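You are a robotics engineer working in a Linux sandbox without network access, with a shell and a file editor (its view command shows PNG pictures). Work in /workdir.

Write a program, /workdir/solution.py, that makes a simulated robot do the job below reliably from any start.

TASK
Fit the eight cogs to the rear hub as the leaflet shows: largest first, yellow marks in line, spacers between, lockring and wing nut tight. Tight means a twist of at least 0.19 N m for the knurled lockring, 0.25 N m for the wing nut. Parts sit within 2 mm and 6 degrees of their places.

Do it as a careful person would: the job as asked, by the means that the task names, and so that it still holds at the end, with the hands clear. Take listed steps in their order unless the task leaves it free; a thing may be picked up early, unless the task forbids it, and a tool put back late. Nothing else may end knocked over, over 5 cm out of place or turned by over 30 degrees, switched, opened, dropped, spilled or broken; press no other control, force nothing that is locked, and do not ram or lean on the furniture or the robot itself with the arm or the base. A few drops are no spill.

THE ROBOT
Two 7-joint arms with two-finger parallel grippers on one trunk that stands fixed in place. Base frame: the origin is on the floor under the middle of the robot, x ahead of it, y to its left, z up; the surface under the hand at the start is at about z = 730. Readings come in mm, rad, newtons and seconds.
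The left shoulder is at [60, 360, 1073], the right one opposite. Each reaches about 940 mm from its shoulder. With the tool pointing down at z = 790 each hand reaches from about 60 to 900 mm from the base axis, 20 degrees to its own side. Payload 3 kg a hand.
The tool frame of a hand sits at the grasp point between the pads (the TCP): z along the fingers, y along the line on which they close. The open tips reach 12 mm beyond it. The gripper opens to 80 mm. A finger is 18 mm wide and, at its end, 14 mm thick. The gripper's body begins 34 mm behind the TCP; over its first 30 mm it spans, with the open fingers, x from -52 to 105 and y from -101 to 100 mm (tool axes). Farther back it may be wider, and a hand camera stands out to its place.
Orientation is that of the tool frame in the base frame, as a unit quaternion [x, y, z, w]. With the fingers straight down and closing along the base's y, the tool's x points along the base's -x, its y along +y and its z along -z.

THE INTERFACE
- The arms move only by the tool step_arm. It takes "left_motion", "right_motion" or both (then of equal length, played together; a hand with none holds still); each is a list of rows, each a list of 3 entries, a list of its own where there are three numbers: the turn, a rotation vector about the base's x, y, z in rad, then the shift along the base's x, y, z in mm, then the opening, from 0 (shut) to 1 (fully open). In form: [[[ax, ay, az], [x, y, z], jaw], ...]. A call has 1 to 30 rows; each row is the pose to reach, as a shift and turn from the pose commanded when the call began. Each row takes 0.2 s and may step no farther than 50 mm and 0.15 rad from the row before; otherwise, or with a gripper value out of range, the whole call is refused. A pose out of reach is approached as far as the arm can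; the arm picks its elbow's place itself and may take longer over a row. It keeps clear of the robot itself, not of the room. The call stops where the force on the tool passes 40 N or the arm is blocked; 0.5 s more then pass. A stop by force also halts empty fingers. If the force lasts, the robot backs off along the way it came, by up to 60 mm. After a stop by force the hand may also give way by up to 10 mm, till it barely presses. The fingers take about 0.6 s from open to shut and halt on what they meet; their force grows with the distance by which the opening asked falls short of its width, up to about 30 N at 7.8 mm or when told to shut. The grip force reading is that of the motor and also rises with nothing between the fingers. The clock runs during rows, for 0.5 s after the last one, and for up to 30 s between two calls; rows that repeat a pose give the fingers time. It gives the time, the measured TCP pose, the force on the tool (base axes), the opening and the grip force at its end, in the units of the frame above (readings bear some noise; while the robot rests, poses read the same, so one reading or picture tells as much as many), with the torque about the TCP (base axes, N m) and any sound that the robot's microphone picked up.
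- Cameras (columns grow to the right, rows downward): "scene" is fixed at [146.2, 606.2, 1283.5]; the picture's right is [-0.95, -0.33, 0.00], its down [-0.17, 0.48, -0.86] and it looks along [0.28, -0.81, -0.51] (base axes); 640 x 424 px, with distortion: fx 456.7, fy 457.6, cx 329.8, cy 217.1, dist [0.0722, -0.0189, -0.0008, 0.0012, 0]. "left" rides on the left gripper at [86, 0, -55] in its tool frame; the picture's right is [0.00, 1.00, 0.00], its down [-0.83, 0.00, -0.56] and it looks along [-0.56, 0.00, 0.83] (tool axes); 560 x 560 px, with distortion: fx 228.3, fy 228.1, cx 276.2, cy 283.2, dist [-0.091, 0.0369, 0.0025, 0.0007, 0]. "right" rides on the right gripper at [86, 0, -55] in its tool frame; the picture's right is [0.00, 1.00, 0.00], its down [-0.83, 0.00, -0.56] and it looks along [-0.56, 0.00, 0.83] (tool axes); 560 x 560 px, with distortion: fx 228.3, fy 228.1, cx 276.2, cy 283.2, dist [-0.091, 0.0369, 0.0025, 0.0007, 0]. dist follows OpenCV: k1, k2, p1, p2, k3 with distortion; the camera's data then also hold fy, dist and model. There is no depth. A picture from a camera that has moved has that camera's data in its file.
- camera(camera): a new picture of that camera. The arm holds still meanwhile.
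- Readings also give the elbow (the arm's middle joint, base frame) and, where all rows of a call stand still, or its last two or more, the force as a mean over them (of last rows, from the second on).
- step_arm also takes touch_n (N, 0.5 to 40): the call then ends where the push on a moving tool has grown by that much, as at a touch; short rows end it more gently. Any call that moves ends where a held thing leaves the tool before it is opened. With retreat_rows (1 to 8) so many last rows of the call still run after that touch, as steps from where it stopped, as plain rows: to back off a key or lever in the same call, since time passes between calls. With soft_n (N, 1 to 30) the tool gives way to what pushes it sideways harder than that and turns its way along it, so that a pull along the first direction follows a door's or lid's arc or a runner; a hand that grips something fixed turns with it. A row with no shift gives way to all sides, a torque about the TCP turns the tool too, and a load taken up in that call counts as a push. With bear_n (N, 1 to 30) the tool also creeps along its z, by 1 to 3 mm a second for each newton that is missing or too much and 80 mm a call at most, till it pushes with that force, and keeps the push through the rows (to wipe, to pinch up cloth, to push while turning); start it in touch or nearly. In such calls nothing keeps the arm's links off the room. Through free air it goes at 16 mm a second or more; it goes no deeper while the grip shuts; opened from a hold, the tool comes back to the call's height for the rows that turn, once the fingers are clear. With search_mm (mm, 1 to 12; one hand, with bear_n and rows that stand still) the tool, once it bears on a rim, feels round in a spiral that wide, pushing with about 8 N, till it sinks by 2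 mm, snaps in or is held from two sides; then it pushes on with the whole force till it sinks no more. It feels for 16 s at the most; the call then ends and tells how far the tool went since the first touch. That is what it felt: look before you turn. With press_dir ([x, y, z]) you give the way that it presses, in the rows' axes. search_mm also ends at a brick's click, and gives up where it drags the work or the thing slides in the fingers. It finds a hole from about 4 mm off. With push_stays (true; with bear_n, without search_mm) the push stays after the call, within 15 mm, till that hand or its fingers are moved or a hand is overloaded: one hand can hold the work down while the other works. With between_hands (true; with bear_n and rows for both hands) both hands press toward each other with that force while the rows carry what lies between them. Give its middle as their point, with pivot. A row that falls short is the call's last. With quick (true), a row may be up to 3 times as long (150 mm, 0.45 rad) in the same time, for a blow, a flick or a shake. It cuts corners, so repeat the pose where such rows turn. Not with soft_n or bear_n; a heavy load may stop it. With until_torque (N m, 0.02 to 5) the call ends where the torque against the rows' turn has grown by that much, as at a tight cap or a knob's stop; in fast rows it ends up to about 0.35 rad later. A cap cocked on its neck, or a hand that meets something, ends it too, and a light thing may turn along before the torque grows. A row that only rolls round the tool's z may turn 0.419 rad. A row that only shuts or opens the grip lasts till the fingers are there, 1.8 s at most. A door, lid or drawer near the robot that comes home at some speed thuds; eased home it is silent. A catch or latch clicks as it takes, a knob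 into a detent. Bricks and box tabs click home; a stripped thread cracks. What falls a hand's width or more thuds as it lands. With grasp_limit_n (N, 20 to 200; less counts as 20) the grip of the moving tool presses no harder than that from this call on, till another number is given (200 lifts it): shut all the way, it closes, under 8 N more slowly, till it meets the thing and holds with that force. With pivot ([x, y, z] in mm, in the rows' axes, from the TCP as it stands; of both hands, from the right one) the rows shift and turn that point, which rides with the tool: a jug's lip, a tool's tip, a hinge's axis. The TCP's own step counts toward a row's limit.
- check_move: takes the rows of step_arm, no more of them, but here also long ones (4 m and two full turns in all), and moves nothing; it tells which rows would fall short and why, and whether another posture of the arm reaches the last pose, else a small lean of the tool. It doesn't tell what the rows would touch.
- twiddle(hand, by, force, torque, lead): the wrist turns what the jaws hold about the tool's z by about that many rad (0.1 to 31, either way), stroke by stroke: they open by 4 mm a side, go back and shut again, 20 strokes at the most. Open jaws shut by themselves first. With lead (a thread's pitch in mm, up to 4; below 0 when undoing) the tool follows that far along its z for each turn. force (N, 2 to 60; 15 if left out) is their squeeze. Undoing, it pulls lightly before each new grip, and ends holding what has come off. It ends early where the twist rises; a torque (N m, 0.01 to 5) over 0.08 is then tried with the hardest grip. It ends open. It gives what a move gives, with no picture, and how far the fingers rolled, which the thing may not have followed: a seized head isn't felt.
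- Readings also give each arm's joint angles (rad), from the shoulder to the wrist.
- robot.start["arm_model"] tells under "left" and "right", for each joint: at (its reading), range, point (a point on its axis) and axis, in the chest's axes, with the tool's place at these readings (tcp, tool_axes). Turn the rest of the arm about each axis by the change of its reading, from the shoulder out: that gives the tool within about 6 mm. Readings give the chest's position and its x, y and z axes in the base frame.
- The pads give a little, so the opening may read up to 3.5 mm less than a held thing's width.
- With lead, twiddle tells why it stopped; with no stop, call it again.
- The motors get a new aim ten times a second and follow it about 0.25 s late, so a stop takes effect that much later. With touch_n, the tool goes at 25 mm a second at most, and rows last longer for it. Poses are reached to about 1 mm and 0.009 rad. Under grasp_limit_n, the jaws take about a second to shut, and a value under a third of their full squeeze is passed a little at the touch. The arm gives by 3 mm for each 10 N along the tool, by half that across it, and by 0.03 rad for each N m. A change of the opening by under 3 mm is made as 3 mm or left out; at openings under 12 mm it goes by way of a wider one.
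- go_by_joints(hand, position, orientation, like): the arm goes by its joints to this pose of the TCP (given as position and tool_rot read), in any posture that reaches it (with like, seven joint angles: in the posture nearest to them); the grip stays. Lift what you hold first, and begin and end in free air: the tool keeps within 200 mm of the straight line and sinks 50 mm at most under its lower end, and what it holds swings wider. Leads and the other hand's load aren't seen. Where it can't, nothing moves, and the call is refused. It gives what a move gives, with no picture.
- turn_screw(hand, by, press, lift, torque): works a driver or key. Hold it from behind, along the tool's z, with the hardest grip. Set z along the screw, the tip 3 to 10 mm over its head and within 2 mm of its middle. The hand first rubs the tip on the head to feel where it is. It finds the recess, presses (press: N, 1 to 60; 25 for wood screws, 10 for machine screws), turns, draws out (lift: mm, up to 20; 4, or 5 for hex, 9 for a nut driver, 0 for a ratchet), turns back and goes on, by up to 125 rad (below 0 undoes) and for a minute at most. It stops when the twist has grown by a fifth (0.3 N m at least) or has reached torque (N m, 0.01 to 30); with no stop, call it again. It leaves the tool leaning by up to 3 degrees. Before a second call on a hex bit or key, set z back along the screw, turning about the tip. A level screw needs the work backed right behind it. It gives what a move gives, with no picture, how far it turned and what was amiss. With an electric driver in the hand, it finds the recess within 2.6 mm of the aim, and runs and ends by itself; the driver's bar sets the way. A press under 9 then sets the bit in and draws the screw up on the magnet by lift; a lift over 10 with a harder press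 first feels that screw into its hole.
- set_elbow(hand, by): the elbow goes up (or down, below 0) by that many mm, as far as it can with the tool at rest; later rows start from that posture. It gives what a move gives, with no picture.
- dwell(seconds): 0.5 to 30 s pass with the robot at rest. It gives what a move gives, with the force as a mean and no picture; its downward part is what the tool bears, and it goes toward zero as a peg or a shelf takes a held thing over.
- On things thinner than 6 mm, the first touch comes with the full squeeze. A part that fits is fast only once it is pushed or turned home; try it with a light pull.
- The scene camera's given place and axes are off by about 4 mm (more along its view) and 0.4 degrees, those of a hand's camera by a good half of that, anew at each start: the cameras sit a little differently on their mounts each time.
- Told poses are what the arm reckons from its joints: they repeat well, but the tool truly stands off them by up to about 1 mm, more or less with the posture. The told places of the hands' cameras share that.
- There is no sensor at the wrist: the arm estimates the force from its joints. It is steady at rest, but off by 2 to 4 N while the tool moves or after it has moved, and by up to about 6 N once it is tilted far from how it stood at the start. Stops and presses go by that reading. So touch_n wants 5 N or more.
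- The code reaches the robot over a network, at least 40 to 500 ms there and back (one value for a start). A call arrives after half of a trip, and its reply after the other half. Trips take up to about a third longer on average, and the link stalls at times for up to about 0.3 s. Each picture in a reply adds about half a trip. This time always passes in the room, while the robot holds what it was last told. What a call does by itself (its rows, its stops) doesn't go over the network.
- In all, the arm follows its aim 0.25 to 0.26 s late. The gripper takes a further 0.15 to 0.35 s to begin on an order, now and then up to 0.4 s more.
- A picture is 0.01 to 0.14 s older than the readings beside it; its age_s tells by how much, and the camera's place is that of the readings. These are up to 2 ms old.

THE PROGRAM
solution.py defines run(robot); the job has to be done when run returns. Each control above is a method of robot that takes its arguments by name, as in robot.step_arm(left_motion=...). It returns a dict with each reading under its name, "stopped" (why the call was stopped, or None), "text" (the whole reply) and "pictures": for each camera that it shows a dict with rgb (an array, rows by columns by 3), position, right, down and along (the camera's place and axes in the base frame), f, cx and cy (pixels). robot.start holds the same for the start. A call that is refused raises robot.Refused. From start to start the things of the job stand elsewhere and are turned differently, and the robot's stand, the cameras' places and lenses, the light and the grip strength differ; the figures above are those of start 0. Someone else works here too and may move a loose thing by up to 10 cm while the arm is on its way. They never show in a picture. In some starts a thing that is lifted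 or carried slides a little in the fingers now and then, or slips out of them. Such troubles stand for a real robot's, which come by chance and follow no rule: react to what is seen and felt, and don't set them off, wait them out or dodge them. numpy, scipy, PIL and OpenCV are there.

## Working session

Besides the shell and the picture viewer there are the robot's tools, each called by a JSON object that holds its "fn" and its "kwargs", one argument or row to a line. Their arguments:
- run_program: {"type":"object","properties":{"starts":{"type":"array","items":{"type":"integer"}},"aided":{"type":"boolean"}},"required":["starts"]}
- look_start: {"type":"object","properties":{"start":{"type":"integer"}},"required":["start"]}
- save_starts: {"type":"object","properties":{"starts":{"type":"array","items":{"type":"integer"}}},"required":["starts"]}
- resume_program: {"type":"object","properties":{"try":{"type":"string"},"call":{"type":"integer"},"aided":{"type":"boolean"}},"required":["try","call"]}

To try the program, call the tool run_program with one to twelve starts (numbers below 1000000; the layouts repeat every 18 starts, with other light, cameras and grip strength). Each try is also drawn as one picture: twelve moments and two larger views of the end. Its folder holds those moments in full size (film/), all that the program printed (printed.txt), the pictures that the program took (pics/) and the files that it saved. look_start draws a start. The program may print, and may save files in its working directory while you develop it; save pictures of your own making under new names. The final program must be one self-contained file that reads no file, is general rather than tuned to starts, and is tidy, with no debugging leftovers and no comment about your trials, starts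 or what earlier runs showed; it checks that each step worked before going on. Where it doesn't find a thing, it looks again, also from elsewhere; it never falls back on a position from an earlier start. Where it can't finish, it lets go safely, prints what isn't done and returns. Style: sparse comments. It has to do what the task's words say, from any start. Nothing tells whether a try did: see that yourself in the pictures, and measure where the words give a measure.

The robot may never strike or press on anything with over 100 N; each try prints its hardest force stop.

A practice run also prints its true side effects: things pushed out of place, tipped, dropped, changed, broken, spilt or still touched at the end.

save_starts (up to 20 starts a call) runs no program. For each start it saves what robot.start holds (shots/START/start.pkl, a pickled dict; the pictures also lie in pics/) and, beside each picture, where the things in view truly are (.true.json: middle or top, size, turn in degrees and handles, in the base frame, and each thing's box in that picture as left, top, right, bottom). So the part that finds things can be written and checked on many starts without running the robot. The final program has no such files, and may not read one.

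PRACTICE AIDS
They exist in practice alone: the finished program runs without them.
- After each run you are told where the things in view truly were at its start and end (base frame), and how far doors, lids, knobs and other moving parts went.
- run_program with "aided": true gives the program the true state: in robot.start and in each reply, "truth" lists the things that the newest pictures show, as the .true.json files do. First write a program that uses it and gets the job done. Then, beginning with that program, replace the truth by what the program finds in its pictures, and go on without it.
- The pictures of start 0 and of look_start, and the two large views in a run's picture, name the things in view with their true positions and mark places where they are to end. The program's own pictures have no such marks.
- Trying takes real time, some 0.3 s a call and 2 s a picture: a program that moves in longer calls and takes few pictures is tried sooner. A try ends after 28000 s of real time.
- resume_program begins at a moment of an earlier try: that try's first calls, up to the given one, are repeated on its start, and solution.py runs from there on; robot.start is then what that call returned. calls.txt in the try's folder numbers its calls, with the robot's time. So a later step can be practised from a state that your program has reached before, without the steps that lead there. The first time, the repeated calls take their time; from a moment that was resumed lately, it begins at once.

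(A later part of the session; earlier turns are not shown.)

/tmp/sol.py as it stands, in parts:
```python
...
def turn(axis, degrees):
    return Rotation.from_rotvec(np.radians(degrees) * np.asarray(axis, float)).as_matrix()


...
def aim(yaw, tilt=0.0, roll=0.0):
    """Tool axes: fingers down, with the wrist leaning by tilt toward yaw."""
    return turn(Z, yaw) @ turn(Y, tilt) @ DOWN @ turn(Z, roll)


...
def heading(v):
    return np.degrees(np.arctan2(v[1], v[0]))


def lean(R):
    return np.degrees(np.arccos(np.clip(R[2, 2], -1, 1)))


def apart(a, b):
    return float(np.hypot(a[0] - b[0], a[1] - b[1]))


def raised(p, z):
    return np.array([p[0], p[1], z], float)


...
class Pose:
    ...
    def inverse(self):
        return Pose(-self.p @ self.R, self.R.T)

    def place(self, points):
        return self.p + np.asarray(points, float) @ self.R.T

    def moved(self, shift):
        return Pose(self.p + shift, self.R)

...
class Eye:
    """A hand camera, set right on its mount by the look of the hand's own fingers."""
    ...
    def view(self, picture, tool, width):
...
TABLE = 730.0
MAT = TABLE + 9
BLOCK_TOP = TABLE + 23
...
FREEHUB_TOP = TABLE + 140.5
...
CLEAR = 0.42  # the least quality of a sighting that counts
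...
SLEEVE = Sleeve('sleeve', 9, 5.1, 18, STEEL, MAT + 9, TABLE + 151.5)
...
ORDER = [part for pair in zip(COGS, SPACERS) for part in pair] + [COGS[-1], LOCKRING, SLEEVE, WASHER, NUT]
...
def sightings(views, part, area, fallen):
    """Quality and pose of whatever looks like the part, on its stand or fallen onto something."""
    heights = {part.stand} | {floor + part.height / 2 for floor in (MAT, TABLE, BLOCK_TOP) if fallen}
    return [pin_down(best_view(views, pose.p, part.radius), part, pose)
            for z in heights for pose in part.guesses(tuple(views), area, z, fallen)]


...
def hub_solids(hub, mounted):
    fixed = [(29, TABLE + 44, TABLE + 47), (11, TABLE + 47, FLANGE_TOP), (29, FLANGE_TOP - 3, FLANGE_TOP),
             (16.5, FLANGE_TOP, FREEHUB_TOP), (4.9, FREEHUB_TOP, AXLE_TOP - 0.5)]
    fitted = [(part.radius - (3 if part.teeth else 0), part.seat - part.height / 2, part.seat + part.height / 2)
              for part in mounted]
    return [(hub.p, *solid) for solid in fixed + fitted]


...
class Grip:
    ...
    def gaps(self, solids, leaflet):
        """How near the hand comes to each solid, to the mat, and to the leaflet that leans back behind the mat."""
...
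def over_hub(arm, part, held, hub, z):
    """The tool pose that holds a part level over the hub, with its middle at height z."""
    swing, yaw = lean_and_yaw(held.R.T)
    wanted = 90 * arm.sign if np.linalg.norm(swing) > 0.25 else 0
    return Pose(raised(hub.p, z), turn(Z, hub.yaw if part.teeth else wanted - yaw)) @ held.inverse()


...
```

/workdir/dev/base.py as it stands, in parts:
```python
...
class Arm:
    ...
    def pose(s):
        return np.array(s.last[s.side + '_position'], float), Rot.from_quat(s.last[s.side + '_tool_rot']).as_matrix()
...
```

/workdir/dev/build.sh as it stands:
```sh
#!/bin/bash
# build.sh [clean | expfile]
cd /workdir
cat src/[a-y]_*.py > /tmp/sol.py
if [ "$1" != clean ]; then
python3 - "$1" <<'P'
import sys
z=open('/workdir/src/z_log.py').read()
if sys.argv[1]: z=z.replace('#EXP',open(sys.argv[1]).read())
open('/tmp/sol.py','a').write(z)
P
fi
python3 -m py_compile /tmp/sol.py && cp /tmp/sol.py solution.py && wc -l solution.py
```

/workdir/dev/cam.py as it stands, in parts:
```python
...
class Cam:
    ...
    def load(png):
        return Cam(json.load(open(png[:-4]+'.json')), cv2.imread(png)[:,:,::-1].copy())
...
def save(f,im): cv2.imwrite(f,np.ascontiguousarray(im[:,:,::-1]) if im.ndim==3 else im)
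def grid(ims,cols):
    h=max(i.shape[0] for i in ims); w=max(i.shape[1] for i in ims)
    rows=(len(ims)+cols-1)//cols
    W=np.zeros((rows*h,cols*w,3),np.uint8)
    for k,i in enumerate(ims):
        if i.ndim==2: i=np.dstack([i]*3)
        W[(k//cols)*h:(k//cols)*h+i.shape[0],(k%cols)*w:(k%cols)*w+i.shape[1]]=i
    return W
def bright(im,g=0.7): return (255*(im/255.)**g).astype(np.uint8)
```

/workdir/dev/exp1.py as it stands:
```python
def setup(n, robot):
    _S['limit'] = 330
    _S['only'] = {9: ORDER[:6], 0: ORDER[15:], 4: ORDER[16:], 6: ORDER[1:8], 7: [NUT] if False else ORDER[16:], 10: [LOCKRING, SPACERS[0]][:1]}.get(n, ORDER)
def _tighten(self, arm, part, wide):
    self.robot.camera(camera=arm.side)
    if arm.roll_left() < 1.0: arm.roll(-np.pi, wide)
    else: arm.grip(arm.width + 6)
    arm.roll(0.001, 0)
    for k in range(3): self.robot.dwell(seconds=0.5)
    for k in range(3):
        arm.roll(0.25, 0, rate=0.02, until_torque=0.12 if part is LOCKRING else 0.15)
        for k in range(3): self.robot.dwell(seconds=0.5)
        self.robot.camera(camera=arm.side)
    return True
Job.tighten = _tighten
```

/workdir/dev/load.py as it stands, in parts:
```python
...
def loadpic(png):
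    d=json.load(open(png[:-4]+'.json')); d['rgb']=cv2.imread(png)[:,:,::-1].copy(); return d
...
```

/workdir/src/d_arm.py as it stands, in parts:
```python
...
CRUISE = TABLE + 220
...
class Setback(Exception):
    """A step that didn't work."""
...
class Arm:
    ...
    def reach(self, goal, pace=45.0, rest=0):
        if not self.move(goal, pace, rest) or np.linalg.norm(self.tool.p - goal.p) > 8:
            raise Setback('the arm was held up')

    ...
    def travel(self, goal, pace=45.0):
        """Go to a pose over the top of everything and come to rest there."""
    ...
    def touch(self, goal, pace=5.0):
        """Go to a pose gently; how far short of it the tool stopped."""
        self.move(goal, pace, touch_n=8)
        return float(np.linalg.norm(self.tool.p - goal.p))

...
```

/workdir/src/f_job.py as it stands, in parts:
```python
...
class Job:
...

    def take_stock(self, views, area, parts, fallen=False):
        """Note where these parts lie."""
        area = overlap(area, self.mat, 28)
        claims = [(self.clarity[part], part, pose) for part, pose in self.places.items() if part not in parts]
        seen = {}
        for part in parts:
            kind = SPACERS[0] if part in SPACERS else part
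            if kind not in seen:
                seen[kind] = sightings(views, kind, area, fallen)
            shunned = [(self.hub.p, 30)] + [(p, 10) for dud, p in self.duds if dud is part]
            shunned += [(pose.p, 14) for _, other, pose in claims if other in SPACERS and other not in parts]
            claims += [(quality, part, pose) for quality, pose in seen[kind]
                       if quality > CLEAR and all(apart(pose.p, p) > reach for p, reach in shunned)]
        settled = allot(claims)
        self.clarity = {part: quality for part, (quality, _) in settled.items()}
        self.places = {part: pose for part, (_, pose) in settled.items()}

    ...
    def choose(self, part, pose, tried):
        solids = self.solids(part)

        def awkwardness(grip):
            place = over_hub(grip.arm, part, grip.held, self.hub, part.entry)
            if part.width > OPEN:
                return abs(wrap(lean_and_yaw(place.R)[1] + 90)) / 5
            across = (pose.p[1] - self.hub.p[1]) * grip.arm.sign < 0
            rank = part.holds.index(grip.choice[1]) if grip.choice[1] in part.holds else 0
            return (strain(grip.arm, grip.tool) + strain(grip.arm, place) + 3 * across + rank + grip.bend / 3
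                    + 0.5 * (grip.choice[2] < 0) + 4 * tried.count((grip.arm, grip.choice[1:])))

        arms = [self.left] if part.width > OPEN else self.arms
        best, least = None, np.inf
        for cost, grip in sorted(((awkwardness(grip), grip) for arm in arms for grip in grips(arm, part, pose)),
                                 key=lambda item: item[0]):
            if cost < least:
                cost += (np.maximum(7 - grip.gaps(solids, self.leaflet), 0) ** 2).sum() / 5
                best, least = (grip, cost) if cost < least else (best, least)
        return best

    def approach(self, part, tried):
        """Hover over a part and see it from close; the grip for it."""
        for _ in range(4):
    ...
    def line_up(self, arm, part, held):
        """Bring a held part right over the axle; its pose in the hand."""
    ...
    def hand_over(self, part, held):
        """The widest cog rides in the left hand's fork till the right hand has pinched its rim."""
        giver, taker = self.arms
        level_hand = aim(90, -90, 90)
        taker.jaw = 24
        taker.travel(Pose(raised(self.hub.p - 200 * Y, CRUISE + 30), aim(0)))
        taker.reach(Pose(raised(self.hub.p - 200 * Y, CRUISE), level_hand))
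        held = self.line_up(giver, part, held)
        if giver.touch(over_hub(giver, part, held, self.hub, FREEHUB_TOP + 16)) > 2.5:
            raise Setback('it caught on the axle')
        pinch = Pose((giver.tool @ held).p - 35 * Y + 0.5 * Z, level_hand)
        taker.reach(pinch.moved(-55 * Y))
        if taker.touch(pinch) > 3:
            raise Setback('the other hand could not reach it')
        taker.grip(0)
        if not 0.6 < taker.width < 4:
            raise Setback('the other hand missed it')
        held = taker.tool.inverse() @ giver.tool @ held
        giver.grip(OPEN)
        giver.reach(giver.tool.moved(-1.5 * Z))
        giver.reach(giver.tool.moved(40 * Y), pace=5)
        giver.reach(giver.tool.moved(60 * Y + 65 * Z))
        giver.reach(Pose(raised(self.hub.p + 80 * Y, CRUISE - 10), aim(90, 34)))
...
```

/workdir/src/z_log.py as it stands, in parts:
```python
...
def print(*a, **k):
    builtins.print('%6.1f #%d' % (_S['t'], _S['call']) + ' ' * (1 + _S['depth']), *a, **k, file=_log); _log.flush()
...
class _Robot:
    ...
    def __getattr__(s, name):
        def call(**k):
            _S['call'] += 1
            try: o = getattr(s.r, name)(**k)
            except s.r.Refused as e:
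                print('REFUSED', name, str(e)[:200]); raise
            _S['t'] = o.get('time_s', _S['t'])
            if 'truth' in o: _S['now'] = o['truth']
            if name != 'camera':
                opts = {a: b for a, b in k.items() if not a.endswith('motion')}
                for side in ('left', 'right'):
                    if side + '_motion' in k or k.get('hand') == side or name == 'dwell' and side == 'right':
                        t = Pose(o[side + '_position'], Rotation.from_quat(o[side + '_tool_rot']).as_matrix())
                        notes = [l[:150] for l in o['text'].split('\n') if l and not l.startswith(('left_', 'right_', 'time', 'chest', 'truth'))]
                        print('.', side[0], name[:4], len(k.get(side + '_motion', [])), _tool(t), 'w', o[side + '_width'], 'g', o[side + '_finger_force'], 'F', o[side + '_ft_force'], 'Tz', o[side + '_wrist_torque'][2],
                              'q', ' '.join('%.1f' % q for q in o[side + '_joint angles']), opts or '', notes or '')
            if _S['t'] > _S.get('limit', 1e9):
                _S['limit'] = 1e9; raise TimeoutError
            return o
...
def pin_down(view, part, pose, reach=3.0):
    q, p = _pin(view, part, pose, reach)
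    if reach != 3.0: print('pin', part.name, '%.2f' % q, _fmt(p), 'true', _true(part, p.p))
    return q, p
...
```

```bash
cd /workdir; cut -c1-220 runs/021_start4/log.txt | sed -n '18,75p'; for s in 0 6 7 10; do tail -5 runs/021_start$s/log.txt | head -3; done
```

```text
  14.5 #10   . r step 6 528.5 -345.1 930.3 y-0.1 t33.9 w 80.0 g 0.0 F [0.6, 1.8, -2.6] Tz 0.05 q 0.1 0.3 -0.1 2.0 0.0 1.4 0.0  ["right joints allow a turn about the tool's z of: [2.094, -3.665]"]
  14.5 #11   look right
  16.7 #12   . l step 7 528.6 34.6 929.1 y-0.1 t34.0 w 80.0 g 0.1 F [0.7, 1.2, 2.0] Tz -0.08 q 0.3 0.6 0.2 1.7 0.2 1.5 0.5  ["left joints allow a turn about the tool's z of: [4.887, -1.745]"]
  16.7 #13   look left
  19.0 #14   . l step 7 529.2 235.5 930.5 y0.2 t34.0 w 80.0 g 0.1 F [0.6, 0.7, 0.6] Tz 0.02 q 0.1 0.3 0.1 2.0 0.1 1.4 0.2  ["left joints allow a turn about the tool's z of: [4.712, -1.92]"]
  19.0 #15   look left
  19.0 #15   > take_stock [v,v,v,v] [[200,800],[-620,480]] [21-tooth cog,spacer 1,19-tooth cog,spacer 2,17-tooth cog,spacer 3]
  19.0 #15   < take_stock None cpu 4.8 21g:0.61(445 148 762) sp1:0.73(400 -190 756) 19g:0.61(339 244 762) sp2:0.72(550 -269 757) 17g:0.56(560 150 762) sp3:0.70(550 -350 757) 16g:0.60(561 255 762) sp4:0.68(474 -310 757) 1
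  19.0 #15   > search [sleeve]
  25.5 #16    . r step 3 398.7 -349.7 949.8 y-0.1 t33.7 w 80.0 g 0.0 F [1.8, -0.1, -1.7] Tz -0.04 q 0.1 -0.1 -0.1 2.5 0.0 1.3 0.0  ["right joints allow a turn about the tool's z of: [1.92, -3.665]"]
  26.9 #17    . r step 4 398.3 -349.9 869.3 y0.5 t34.3 w 80.0 g 0.1 F [1.7, 0.3, -0.8] Tz 0.09 q 0.1 0.1 -0.1 2.5 0.0 1.1 0.0  ["right joints allow a turn about the tool's z of: [2.094, -3.665]"]
  26.9 #18    look right
  26.9 #18    > take_stock [v] [[206,506],[-503,-203]] [sleeve]
  26.9 #18    < take_stock None cpu 1.6 sle:0.58(269 -251 748)
  26.9 #18   < search None cpu 1.7
  26.9 #18  < survey None cpu 8.8
  26.9 #18  ========= sleeve
  26.9 #18  > mount sleeve []
  26.9 #18   > approach sleeve []
  29.8 #19    . r step 2 398.3 -350.2 950.7 y0.5 t34.1 w 80.0 g 0.0 F [1.7, 0.3, -1.3] Tz -0.15 q 0.1 -0.1 -0.0 2.5 0.0 1.3 0.0  ["right joints allow a turn about the tool's z of: [1.92, -3.665]"]
  31.9 #20    . r step 7 479.0 -541.5 979.7 y0.4 t34.4 w 80.0 g 0.0 F [0.9, 0.4, -0.5] Tz 0.06 q -0.1 0.2 -0.2 2.1 -0.2 1.5 -0.3  ["right joints allow a turn about the tool's z of: [2.443, -3.316]"]
  35.1 #21    . l step 13 269.0 -251.4 949.8 y-0.3 t0.1 w 32.9 g 0.0 F [0.1, -0.5, 0.9] Tz -0.09 q 0.9 0.5 0.4 1.8 -0.2 0.9 1.4  ["left joints allow a turn about the tool's z of: [5.411, -0.698]"]
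  36.9 #22    . l step 6 268.3 -250.4 800.5 y-0.5 t0.2 w 32.9 g 0.1 F [-2.2, 0.4, -0.1] Tz -0.12 q 0.9 0.7 0.3 1.8 -0.3 0.7 1.4  ["left joints allow a turn about the tool's z of: [5.411, -1.047]"]
  36.9 #23    look left
  36.9 #23    pin sleeve 0.24 P(263.7 -250.8 748.0 y71.7 l90.0) true [([265.0, -247.0, 739.0], 88.0, 90)]
  36.9 #23    > take_stock [v] [[148,388],[-370,-130]] [sleeve]
  36.9 #23    < take_stock None cpu 0.3 
  36.9 #23    > search [sleeve]
  38.9 #24     . l step 4 268.1 -250.6 949.5 y-0.5 t0.2 w 32.9 g 0.1 F [0.4, 0.6, -1.2] Tz -0.08 q 0.9 0.5 0.4 1.8 -0.2 0.9 1.4  ["left joints allow a turn about the tool's z of: [5.411, -0.873]"]
  41.4 #25     . l step 9 479.7 -59.4 980.7 y-0.6 t0.4 w 32.9 g 0.0 F [0.4, 0.3, 0.3] Tz 0.03 q 0.5 0.2 0.3 2.0 -0.1 0.9 0.8  ["left joints allow a turn about the tool's z of: [5.061, -1.222]"]
  43.2 #26     . r step 5 397.8 -349.5 950.4 y-0.1 t34.2 w 80.0 g 0.0 F [3.1, 0.1, -2.5] Tz 0.21 q 0.1 -0.1 -0.0 2.5 0.0 1.4 0.0  ["right joints allow a turn about the tool's z of: [1.92, -3.665]"]
  44.6 #27     . r step 4 398.3 -349.6 869.5 y-0.1 t33.8 w 80.0 g 0.1 F [-0.6, 0.3, -1.8] Tz 0.07 q 0.1 0.1 -0.0 2.5 0.0 1.1 0.0  ["right joints allow a turn about the tool's z of: [2.094, -3.665]"]
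  44.6 #28     look right
  44.6 #28     > take_stock [v] [[205,505],[-502,-202]] [sleeve]
  44.6 #28     < take_stock None cpu 1.0 
  46.9 #29     . r step 2 398.1 -349.8 930.7 y-0.1 t33.7 w 80.0 g 0.0 F [1.5, 0.3, -1.3] Tz -0.16 q 0.1 -0.0 -0.0 2.5 0.0 1.3 0.0  ["right joints allow a turn about the tool's z of: [1.92, -3.665]"]
  48.6 #30     . r step 4 562.2 -349.7 949.4 y0.2 t34.1 w 80.0 g 0.1 F [0.9, 0.6, -1.1] Tz 0.13 q 0.1 0.4 -0.0 1.9 0.0 1.5 0.0  ["right joints allow a turn about the tool's z of: [2.094, -3.84]"]
  50.0 #31     . r step 4 561.8 -350.6 869.8 y0.2 t34.1 w 80.0 g 0.0 F [0.1, 1.2, 0.4] Tz 0.19 q 0.1 0.5 -0.0 1.9 0.0 1.4 -0.0  ["right joints allow a turn about the tool's z of: [2.443, -4.363]"]
  50.0 #32     look right
  50.0 #32     > take_stock [v] [[369,669],[-503,-203]] [sleeve]
  50.0 #32     < take_stock None cpu 0.9 
  53.1 #33     . l step 7 479.1 129.4 980.0 y-0.6 t0.3 w 32.9 g 0.0 F [1.1, -0.2, -0.4] Tz -0.12 q 0.3 -0.1 0.2 2.4 0.0 0.8 0.5  ["left joints allow a turn about the tool's z of: [4.014, -1.571]"]
  54.1 #34     . r step 2 561.9 -350.7 929.9 y0.1 t34.1 w 80.0 g 0.2 F [0.2, -2.1, -2.7] Tz -0.12 q 0.1 0.4 -0.0 1.9 0.0 1.5 0.0  ["right joints allow a turn about the tool's z of: [2.793, -3.84]"]
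  56.4 #35     . r step 8 398.1 -159.9 930.6 y0.0 t34.0 w 80.0 g 0.2 F [2.6, 1.3, -1.2] Tz 0.13 q 0.3 0.1 0.2 2.3 0.2 1.3 0.3  ["right joints allow a turn about the tool's z of: [1.745, -3.84]"]
  56.4 #36     look right
  56.4 #36     > take_stock [v] [[205,505],[-312,-12]] [sleeve]
  56.4 #36     < take_stock None cpu 1.5 
  59.9 #37     . r step 6 561.9 -161.2 929.8 y0.0 t34.0 w 80.0 g 0.1 F [0.0, 0.8, -1.0] Tz 0.07 q 0.3 0.5 0.1 1.7 0.1 1.5 0.3  ["right joints allow a turn about the tool's z of: [1.92, -4.712]"]
  59.9 #38     look right
  59.9 #38     > take_stock [v] [[369,669],[-313,-13]] [sleeve]
  59.9 #38     < take_stock None cpu 1.5 sle:0.44(495 -17 748)
  59.9 #38    < search None cpu 4.9
  62.9 #39    . r step 1 562.1 -160.3 949.8 y0.0 t34.0 w 80.0 g 0.0 F [0.9, 0.6, -1.7] Tz -0.06 q 0.2 0.5 0.1 1.7 0.1 1.5 0.3  ["right joints allow a turn about the tool's z of: [1.92, -4.712]"]
  64.8 #40    . r step 6 478.9 -305.0 980.1 y-0.4 t33.8 w 80.0 g 0.1 F [3.0, 2.1, -0.2] Tz 0.06 q 0.1 0.1 -0.0 2.2 0.1 1.5 0.1  ["right joints allow a turn about the tool's z of: [1.92, -3.665]"]
  67.9 #41    . l step 12 496.0 -15.3 950.2 y74.9 t50.0 w 32.9 g 0.1 F [0.0, 4.8, -2.3] Tz -0.01 q 0.3 0.2 0.2 2.2 1.2 0.9 0.9  ["left joints allow a turn about the tool's z of: [4.538, -1.047]"]
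  69.7 #42    . l step 6 494.8 -13.7 799.7 y74.9 t50.0 w 32.9 g 0.0 F [0.7, 2.7, -0.8] Tz -0.31 q 0.3 0.6 0.2 2.1 1.3 0.7 0.6  ["left joints allow a turn about the tool's z of: [4.363, -1.396]"]
  69.7 #43    look left
  69.7 #43    pin sleeve 0.02 P(495.6 -14.7 748.0 y-0.0 l0.0) true [([265.0, -247.0, 739.0], 88.0, 90)]
    return poses[swung > steady + 0.04]
           ~~~~~^^^^^^^^^^^^^^^^^^^^^^^
TypeError: list indices must be integers or slices, not numpy.bool
    return poses[swung > steady + 0.04]
           ~~~~~^^^^^^^^^^^^^^^^^^^^^^^
TypeError: list indices must be integers or slices, not numpy.bool
    return poses[swung > steady + 0.04]
           ~~~~~^^^^^^^^^^^^^^^^^^^^^^^
TypeError: list indices must be integers or slices, not numpy.bool
    return poses[swung > steady + 0.04]
           ~~~~~^^^^^^^^^^^^^^^^^^^^^^^
TypeError: list indices must be integers or slices, not numpy.bool
```

```bash
cd /workdir; sed -i 's/poses\[swung > steady + 0.04\]/poses[int(swung > steady + 0.04)]/' src/f_job.py
sed -i "s/not l.startswith(('left_', 'right_', 'time', 'chest', 'truth'))/not l.startswith(('left_', 'right_', 'time', 'chest', 'truth', 'left joints', 'right joints'))/" src/z_log.py
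cut -c1-200 runs/021_start4/log.txt | sed -n '76,140p' | sed 's/\["left joints.*//; s/\["right joints.*//'
cat >> dev/load.py <<'E'
def looks(folder):
    L=pickle.load(open(f'/workdir/runs/{folder}/looks.pkl','rb')); out={}
    for l in L:
        f='/workdir/runs/%s/pics/%03d_%s.png'%(folder,l['call'],l['side'])
        if not os.path.exists(f): continue
        l['file']=f; out[l['call']]=l; l['tool']=Pose(l['p'],l['R']); l['hubpose']=Pose(*l['hub']); l['parts']=[ORDER[i] for i in l['mounted']]
    return out
def viewof(l,solids=True):
    pic=loadpic(l['file']); e=Eye(pic,l['tool']); e.mount=Pose(*l['mount']); e.mat[:]=l['mat']; v=e.view(pic,l['tool'],l['width'])
    if solids: v.solids=hub_solids(l['hubpose'],l['parts'])
    return v
E
python3 - <<'E'
exec(open('/workdir/dev/load.py').read())
L=looks('021_start4'); print(L.keys())
save('/tmp/a.png',grid([bright(viewof(L[k]).rgb) for k in (18,23,28)],3))
E
```

```text
  69.7 #43    > take_stock [v] [[374,614],[-136,103]] [sleeve]
  69.7 #43    < take_stock None cpu 1.1 sle:0.68(519 -92 739)
  72.7 #44    . l step 4 495.2 -14.4 949.9 y75.0 t49.9 w 32.9 g 0.0 F [-0.8, 5.0, -4.6] Tz -0.12 q 0.3 0.2 0.2 2.2 1.2 0.9 0.9  
  74.7 #45    . l step 7 479.1 197.1 979.6 y74.9 t50.0 w 32.9 g 0.0 F [0.7, 2.8, -2.5] Tz -0.39 q 0.1 -0.0 0.0 2.4 1.0 1.2 0.8  
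  76.4 #46    . r step 5 519.2 -92.7 950.2 y0.0 t0.5 w 32.9 g 0.1 F [1.1, -1.9, -2.3] Tz 0.0 q 0.4 0.1 0.2 2.3 -0.0 0.8 0.5  
  78.1 #47    . r step 6 519.7 -91.9 794.2 y-0.1 t0.4 w 32.9 g 0.1 F [3.6, 0.7, 1.1] Tz 0.09 q 0.4 0.5 0.1 2.3 -0.1 0.4 0.6  
  78.1 #47   ! approach the arm was held up
  78.1 #47  ! mount the arm was held up
  78.1 #47  sleeve: the arm was held up
  79.6 #48  . l step 3 479.1 197.1 979.6 y74.9 t50.0 w 45.0 g 0.1 F [-0.7, 2.0, -1.7] Tz -0.06 q 0.1 -0.0 0.0 2.4 1.0 1.2 0.8  
  81.0 #49  . r step 3 519.7 -92.0 794.4 y-0.1 t0.3 w 45.0 g 0.0 F [2.3, 0.8, 1.1] Tz 0.14 q 0.4 0.5 0.1 2.3 -0.1 0.4 0.6  
  83.8 #50  . r step 11 519.7 -92.2 950.9 y-0.1 t0.4 w 45.0 g 0.0 F [1.9, 1.5, -1.3] Tz -0.07 q 0.3 0.1 0.2 2.3 -0.0 0.8 0.5  
  83.8 #50  > mount sleeve []
  83.8 #50   > approach sleeve []
  85.7 #51    . r step 6 519.4 -93.2 794.2 y-0.1 t0.6 w 32.9 g 0.1 F [3.0, 0.9, 0.0] Tz 0.22 q 0.4 0.5 0.1 2.3 -0.1 0.4 0.6  
  85.7 #51   ! approach the arm was held up
  85.7 #51  ! mount the arm was held up
  85.7 #51  sleeve: the arm was held up
  87.3 #52  . l step 3 479.1 197.4 979.6 y74.9 t50.0 w 57.0 g 0.2 F [-1.6, 2.4, -2.8] Tz -0.01 q 0.1 -0.0 0.0 2.4 1.0 1.2 0.8  
  89.2 #53  . r step 3 519.4 -93.4 794.6 y-0.1 t0.5 w 45.0 g 0.0 F [3.3, 1.3, 0.3] Tz 0.17 q 0.4 0.5 0.1 2.3 -0.1 0.4 0.6  
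  92.0 #54  . r step 11 518.9 -93.6 950.8 y-0.2 t0.5 w 45.0 g 0.1 F [1.9, -0.3, -1.1] Tz 0.0 q 0.3 0.1 0.2 2.3 -0.0 0.8 0.5  
  92.0 #54  > mount sleeve []
  92.0 #54   > approach sleeve []
  94.0 #55    . r step 6 519.9 -92.5 794.2 y-0.1 t0.5 w 32.9 g 0.0 F [-0.3, -2.7, 10.0] Tz 0.29 q 0.4 0.5 0.1 2.3 -0.1 0.4 0.6  
  94.0 #56    look right
  94.0 #56    pin sleeve 0.06 P(519.5 -94.9 739.0 y-0.0 l0.0) true [([265.0, -247.0, 739.0], 88.0, 90)]
  94.0 #56    > take_stock [v] [[398,638],[-212,27]] [sleeve]
  94.0 #56    < take_stock None cpu 1.8 
  94.0 #56    > search [sleeve]
  97.5 #57     . r step 4 518.2 -92.1 926.4 y-0.1 t0.1 w 32.9 g 0.1 F [2.0, 0.7, -1.6] Tz 0.04 q 0.3 0.2 0.2 2.3 -0.0 0.7 0.6  
  99.6 #58     . r step 7 398.4 -349.5 950.2 y0.1 t33.6 w 32.9 g 0.0 F [2.2, 0.2, -1.6] Tz 0.24 q 0.1 -0.1 -0.0 2.5 0.0 1.3 0.0  
 101.0 #59     . r step 4 398.5 -350.4 870.0 y0.0 t34.4 w 32.9 g 0.1 F [2.0, 0.7, -0.8] Tz 0.11 q 0.1 0.1 -0.0 2.5 0.0 1.1 0.0  
 101.0 #60     look right
 101.0 #60     > take_stock [v] [[206,506],[-503,-203]] [sleeve]
 101.0 #60     < take_stock None cpu 0.9 
 103.1 #61     . r step 2 398.4 -350.6 929.9 y0.0 t34.3 w 32.9 g 0.1 F [2.3, -1.5, -1.9] Tz -0.12 q 0.1 -0.0 -0.0 2.5 0.0 1.3 0.0  
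 104.6 #62     . r step 4 561.7 -350.1 949.6 y0.0 t34.6 w 32.9 g 0.1 F [0.8, 0.8, -2.5] Tz -0.06 q 0.1 0.4 -0.0 1.9 0.0 1.5 0.0  
 106.0 #63     . r step 4 561.8 -349.7 870.4 y0.1 t33.5 w 32.9 g 0.0 F [2.0, 1.0, -1.3] Tz 0.06 q 0.1 0.5 -0.0 1.9 0.0 1.3 0.0  
 106.0 #64     look right
 106.0 #64     > take_stock [v] [[368,668],[-502,-202]] [sleeve]
 106.0 #64     < take_stock None cpu 0.6 
 107.8 #65     . r step 2 562.2 -349.9 929.8 y0.0 t33.5 w 32.9 g 0.0 F [2.3, 0.9, -1.8] Tz -0.03 q 0.1 0.4 -0.0 1.9 0.0 1.5 0.0  
 110.1 #66     . r step 8 397.3 -160.0 930.1 y0.0 t33.9 w 32.9 g 0.1 F [2.1, 0.9, -0.5] Tz 0.19 q 0.3 0.1 0.2 2.3 0.2 1.3 0.3  
 110.1 #67     look right
 110.1 #67     > take_stock [v] [[204,504],[-312,-12]] [sleeve]
 110.1 #67     < take_stock None cpu 0.8 sle:0.43(482 -31 739)
 110.1 #67    < search None cpu 2.4
 112.1 #68    . r step 1 397.4 -160.6 949.9 y0.0 t33.9 w 32.9 g 0.2 F [1.8, 2.3, -0.7] Tz 0.19 q 0.3 0.0 0.2 2.3 0.2 1.3 0.3  
 114.1 #69    . r step 7 479.2 -320.7 980.0 y0.0 t33.9 w 32.9 g 0.0 F [1.2, 1.4, -0.9] Tz 0.14 q 0.1 0.1 -0.0 2.2 0.0 1.5 0.1  
 118.7 #70    . l step 20 482.0 -12.0 952.3 y-76.1 t4.0 w 32.9 g 0.1 F [-0.6, 0.7, -0.6] Tz 0.01 q 0.4 0.2 0.3 2.2 0.0 0.8 -0.6  
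 119.8 #71    . l step 2 482.7 -30.7 950.4 y-90.2 t0.3 w 32.9 g 0.0 F [1.6, -0.4, -0.3] Tz -0.14 q 0.4 0.2 0.3 2.1 -0.1 0.8 -0.8  
 121.1 #72    . l step 6 481.7 -31.2 860.7 y-90.2 t0.5 w 32.9 g 0.0 F [-0.1, 1.2, 4.5] Tz -0.16 q 0.4 0.4 0.3 2.1 -0.2 0.6 -0.7  
 121.1 #72   ! approach the arm was held up
 121.1 #72  ! mount the arm was held up
 121.1 #72  sleeve: the arm was held up
 122.8 #73  . l step 3 481.7 -31.1 860.7 y-90.2 t0.5 w 45.0 g 0.0 F [1.8, 0.7, 0.8] Tz -0.09 q 0.4 0.4 0.3 2.1 -0.2 0.6 -0.7  
 124.6 #74  . l step 6 482.5 -30.6 950.2 y-90.2 t0.5 w 45.0 g 0.0 F [0.0, -0.5, -1.4] Tz -0.17 q 0.4 0.2 0.3 2.1 -0.1 0.8 -0.8  
 126.0 #75  . r step 3 479.6 -320.5 979.9 y0.0 t33.9 w 45.0 g 0.1 F [1.1, 0.2, -2.4] Tz -0.04 q 0.1 0.1 -0.0 2.2 0.0 1.5 0.1  
 126.0 #75  > mount sleeve []
 126.0 #75   > approach sleeve []
 127.5 #76    . l step 6 482.6 -31.6 861.5 y-90.1 t0.4 w 32.9 g 0.0 F [1.7, 0.1, 2.4] Tz -0.02 q 0.4 0.4 0.3 2.1 -0.2 0.6 -0.7  
 127.5 #76   ! approach the arm was held up
 127.5 #76  ! mount the arm was held up
 127.5 #76  sleeve: the arm was held up
 127.5 #76  Not fitted (the arm was held up): 21-tooth cog, spacer 1, 19-tooth cog, spacer 2, 17-tooth cog, spacer 3, 16-tooth cog, spacer 4, 15-tooth cog, spacer 5, 14-tooth cog, spacer 6, 13-tooth c
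dict_keys([15])Traceback (most recent call last):
  File "<stdin>", line 3, in <module>
KeyError: 18
```

View /tmp/a.png

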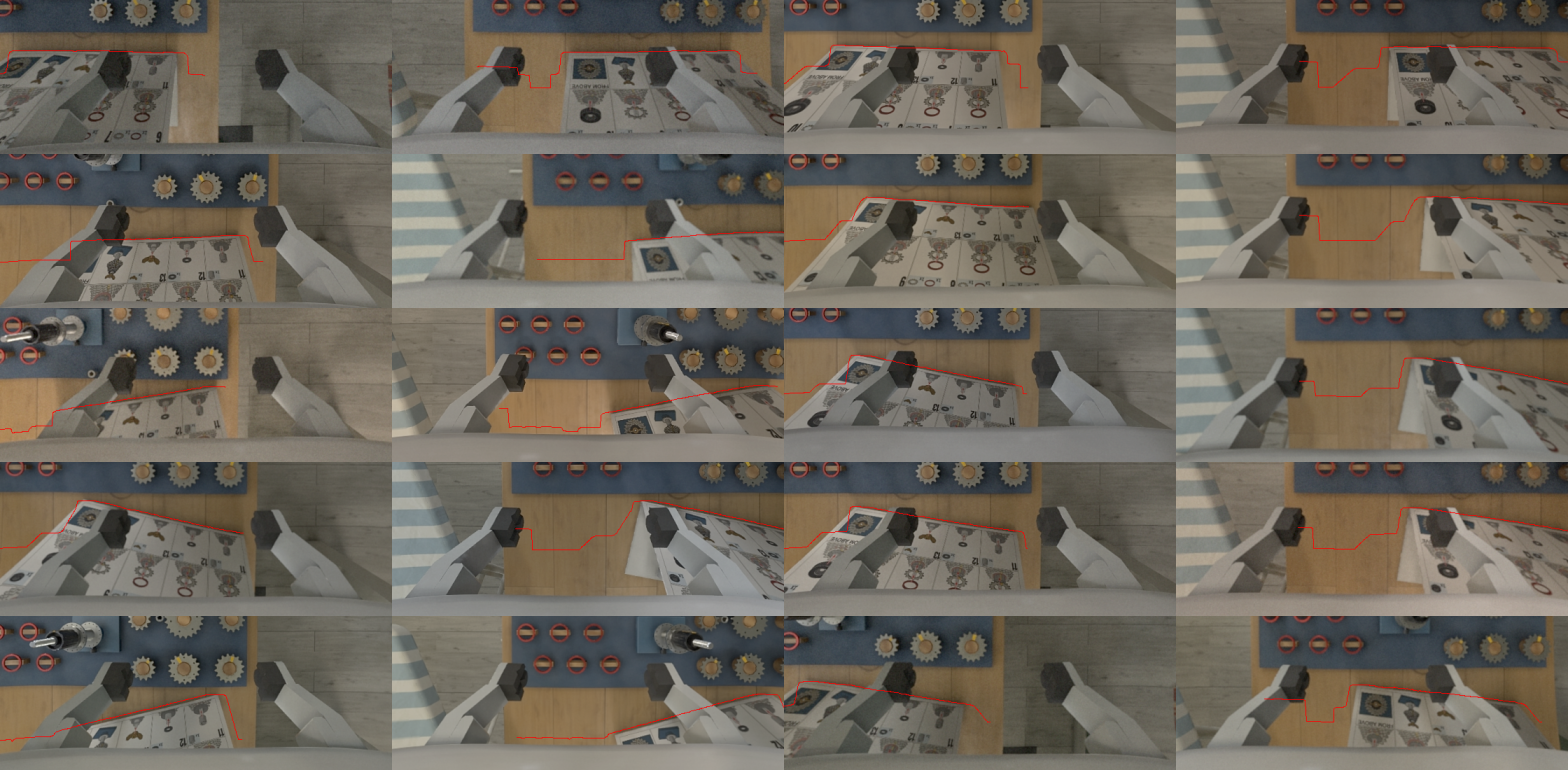

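```bash
cd /workdir; ls runs/021_start4/pics | grep png | tr '\n' ' '; grep camera runs/021_start4/calls.txt | tr '\n' ';'; python3 -c "
import pickle;print([ (l['call'],l['side']) for l in pickle.load(open('runs/021_start4/looks.pkl','rb'))])"; cat runs/021_start4/pics/015_left.json
```

```text
000_left.png 000_right.png 000_scene.png 002_left.png 004_right.png 008_right.png 010_right.png 013_right.png 015_left.png 017_left.png 021_right.png 028_left.png 034_right.png 039_right.png 044_right.png 047_right.png 053_left.png 070_right.png 075_right.png 080_right.png 083_right.png 2 2.1 s camera;4 4.5 s camera;7 10.2 s camera;9 12.5 s camera;11 14.6 s camera;13 16.8 s camera;15 19.1 s camera;18 27.0 s camera;23 37.0 s camera;28 44.7 s camera;32 50.1 s camera;36 56.5 s camera;38 60.1 s camera;43 69.9 s camera;56 94.2 s camera;60 101.1 s camera;64 106.1 s camera;67 110.2 s camera;[(7, 'right'), (9, 'right'), (11, 'right'), (13, 'left'), (15, 'left'), (18, 'right'), (23, 'left'), (28, 'right'), (32, 'right'), (36, 'right'), (38, 'right'), (43, 'left'), (56, 'right'), (60, 'right'), (64, 'right'), (67, 'right')]
{"position": [488.2, 34.7, 1023.3], "right": [0.0027, 1.0, -0.001], "down": [1.0, -0.0027, 0.0047], "along": [0.0047, -0.001, -1.0], "f": 228.3, "cx": 276.2, "cy": 283.2, "fy": 228.1, "dist": [-0.091, 0.0369, 0.0025, 0.0007, 0], "model": "radial", "age_s": 0.028}
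```

```bash
cd /workdir; python3 - <<'E'
s=open('dev/load.py').read()
a=s.index('def looks(folder)'); b=s.index('def viewof')
s=s[:a]+'''def picfiles(folder):
    calls=[int(l.split()[0]) for l in open(f'/workdir/runs/{folder}/calls.txt') if 'camera' in l]
    files=sorted((f for f in glob.glob(f'/workdir/runs/{folder}/pics/*.png') if not os.path.basename(f).startswith('000')),key=lambda f:int(os.path.basename(f).split('_')[0]))
    return dict(zip(calls[::-1],files[::-1]))
def looks(folder):
    L=pickle.load(open(f'/workdir/runs/{folder}/looks.pkl','rb')); out={}; F=picfiles(folder)
    for l in L:
        if l['call'] not in F: continue
        l['file']=F[l['call']]; out[l['call']]=l; l['tool']=Pose(l['p'],l['R']); l['hubpose']=Pose(*l['hub']); l['parts']=[ORDER[i] for i in l['mounted']]
    return out
'''+s[b:]
open('dev/load.py','w').write(s)
E
python3 - <<'E'
exec(open('/workdir/dev/load.py').read())
L=looks('021_start4'); print(L.keys())
save('/tmp/a.png',grid([bright(viewof(L[k]).rgb) for k in (18,23,28)],3))
E
```

```text
dict_keys([7, 9, 11, 13, 15, 18, 23, 28, 32, 36, 38, 43, 56, 60, 64, 67])
```

View /tmp/a.png

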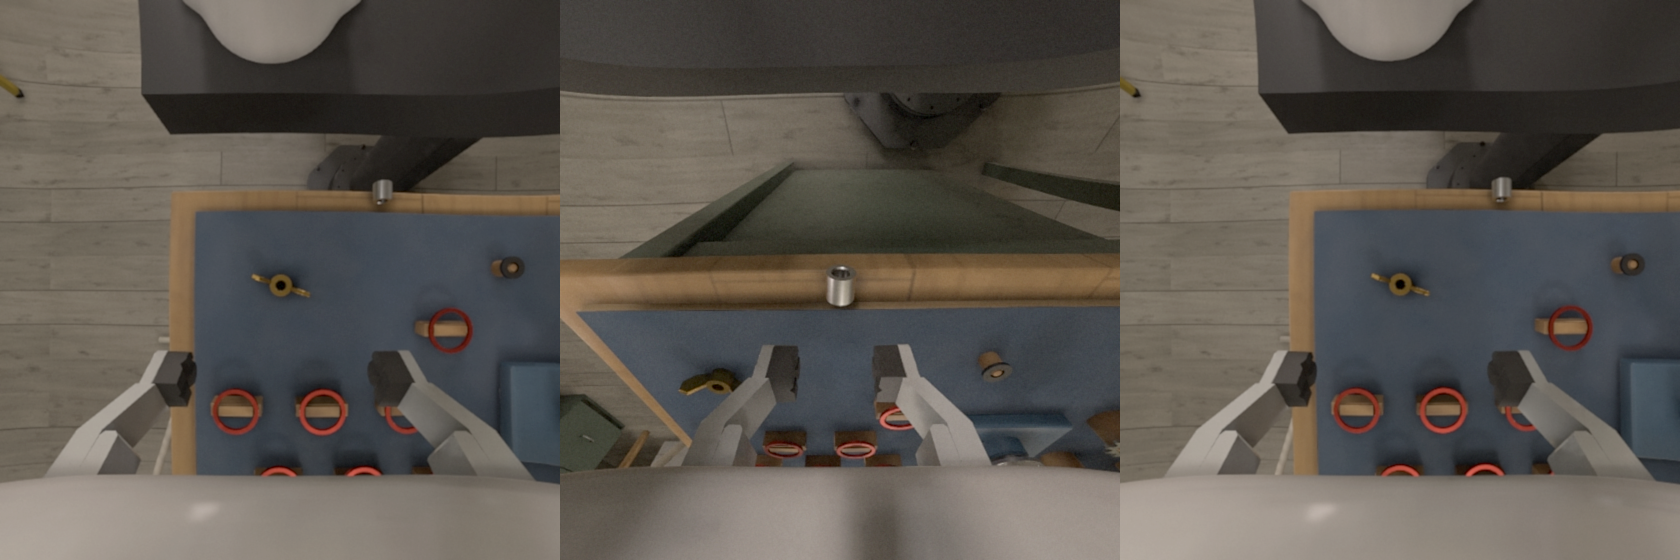

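```bash
cd /workdir; python3 - <<'E'
s=open('src/f_job.py').read()
s=s.replace('''                       if quality > CLEAR and all(apart(pose.p, p) > reach for p, reach in shunned)]''',
'''                       if quality > CLEAR and self.could_rest(part, pose)
                       and all(apart(pose.p, p) > reach for p, reach in shunned)]''')
s=s.replace('''    def take_stock(self,''','''    def could_rest(self, part, pose):
        """Whether there is something under a part at that height."""
        x, y, _ = abs(self.hub.inverse().place(pose.p))
        on_mat = all(low < at < high for at, (low, high) in zip(pose.p, self.mat))
        floor = BLOCK_TOP if x < 45 and y < 60 else MAT if on_mat else TABLE
        heights = [floor + part.height / 2] + [part.stand] * (floor == MAT)
        return min(abs(pose.p[2] - z) for z in heights) < 1

    def take_stock(self,''')
s=s.replace('''                best, least = (grip, cost) if cost < least else (best, least)
        return best''','''                best, least = (grip, cost) if cost < least else (best, least)
        if best.gaps(solids, self.leaflet).min() < -2:
            self.duds.append((part, self.places.pop(part).p))
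            raise Setback('there is no room for the fingers')
        return best''')
s=s.replace('''        taker.jaw = 24
        taker.travel(Pose(raised(self.hub.p - 200 * Y, CRUISE + 30), aim(0)))
        taker.reach(Pose(raised(self.hub.p - 200 * Y, CRUISE), level_hand))
        held = self.line_up(giver, part, held)
        if giver.touch(over_hub(giver, part, held, self.hub, FREEHUB_TOP + 16)) > 2.5:
            raise Setback('it caught on the axle')
        pinch = Pose((giver.tool @ held).p - 35 * Y + 0.5 * Z, level_hand)
        taker.reach(pinch.moved(-55 * Y))
''','''        held = self.line_up(giver, part, held)
        if giver.touch(over_hub(giver, part, held, self.hub, FREEHUB_TOP + 16)) > 2.5:
            raise Setback('it caught on the axle')
        pinch = Pose((giver.tool @ held).p - 35 * Y + 0.5 * Z, level_hand)
        taker.jaw = 24
        taker.reach(Pose(raised(self.hub.p - 220 * Y, CRUISE), level_hand))
        taker.reach(pinch.moved(-55 * Y), rest=1)
''')
open('src/f_job.py','w').write(s)
E
python3 - <<'E'
exec(open('/workdir/dev/load.py').read())
L=looks('021_start4')
for k in (18,23,28):
    v=viewof(L[k]); r=sightings([v],SLEEVE,((240,400),(-400,-150)),True)
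    print(k,[(round(q,2),p.p.round(0),round(lean(p.R)),round(heading(p.R[:,2]))) for q,p in r if q>0.3])
v=viewof(L[23]); q,p=pin_down(v,SLEEVE,Pose([266,-249,739],turn(Y,-90)),4); print(q,p.p,heading(p.R[:,2]))
E
dev/build.sh dev/exp1.py
```

```text
18 [(np.float64(0.37), array([ 275., -257.,  762.]), 90, -178), (np.float64(0.35), array([ 263., -249.,  739.]), 0, -8), (np.float64(0.3), array([ 257., -199.,  739.]), 0, -175), (np.float64(0.53), array([ 264., -247.,  739.]), 90, 180), (np.float64(0.32), array([ 267., -254.,  748.]), 0, 16), (np.float64(0.58), array([ 269., -251.,  748.]), 90, 179)]
23 [(np.float64(0.47), array([ 265., -248.,  739.]), 90, 178), (np.float64(0.31), array([ 265., -247.,  748.]), 90, -97), (np.float64(0.32), array([ 259., -246.,  748.]), 90, -178)]
28 [(np.float64(0.3), array([ 260., -313.,  762.]), 0, -111), (np.float64(0.41), array([ 275., -259.,  762.]), 90, 178), (np.float64(0.33), array([ 263., -250.,  739.]), 0, -99), (np.float64(0.31), array([ 256., -199.,  739.]), 0, -127), (np.float64(0.51), array([ 264., -247.,  739.]), 90, 179), (np.float64(0.31), array([ 267., -255.,  748.]), 0, -57), (np.float64(0.54), array([ 269., -251.,  748.]), 90, -180)]
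0.472889906017939 [ 264.66 -247.52  739.  ] 177.7297002007315
1418 solution.py
```

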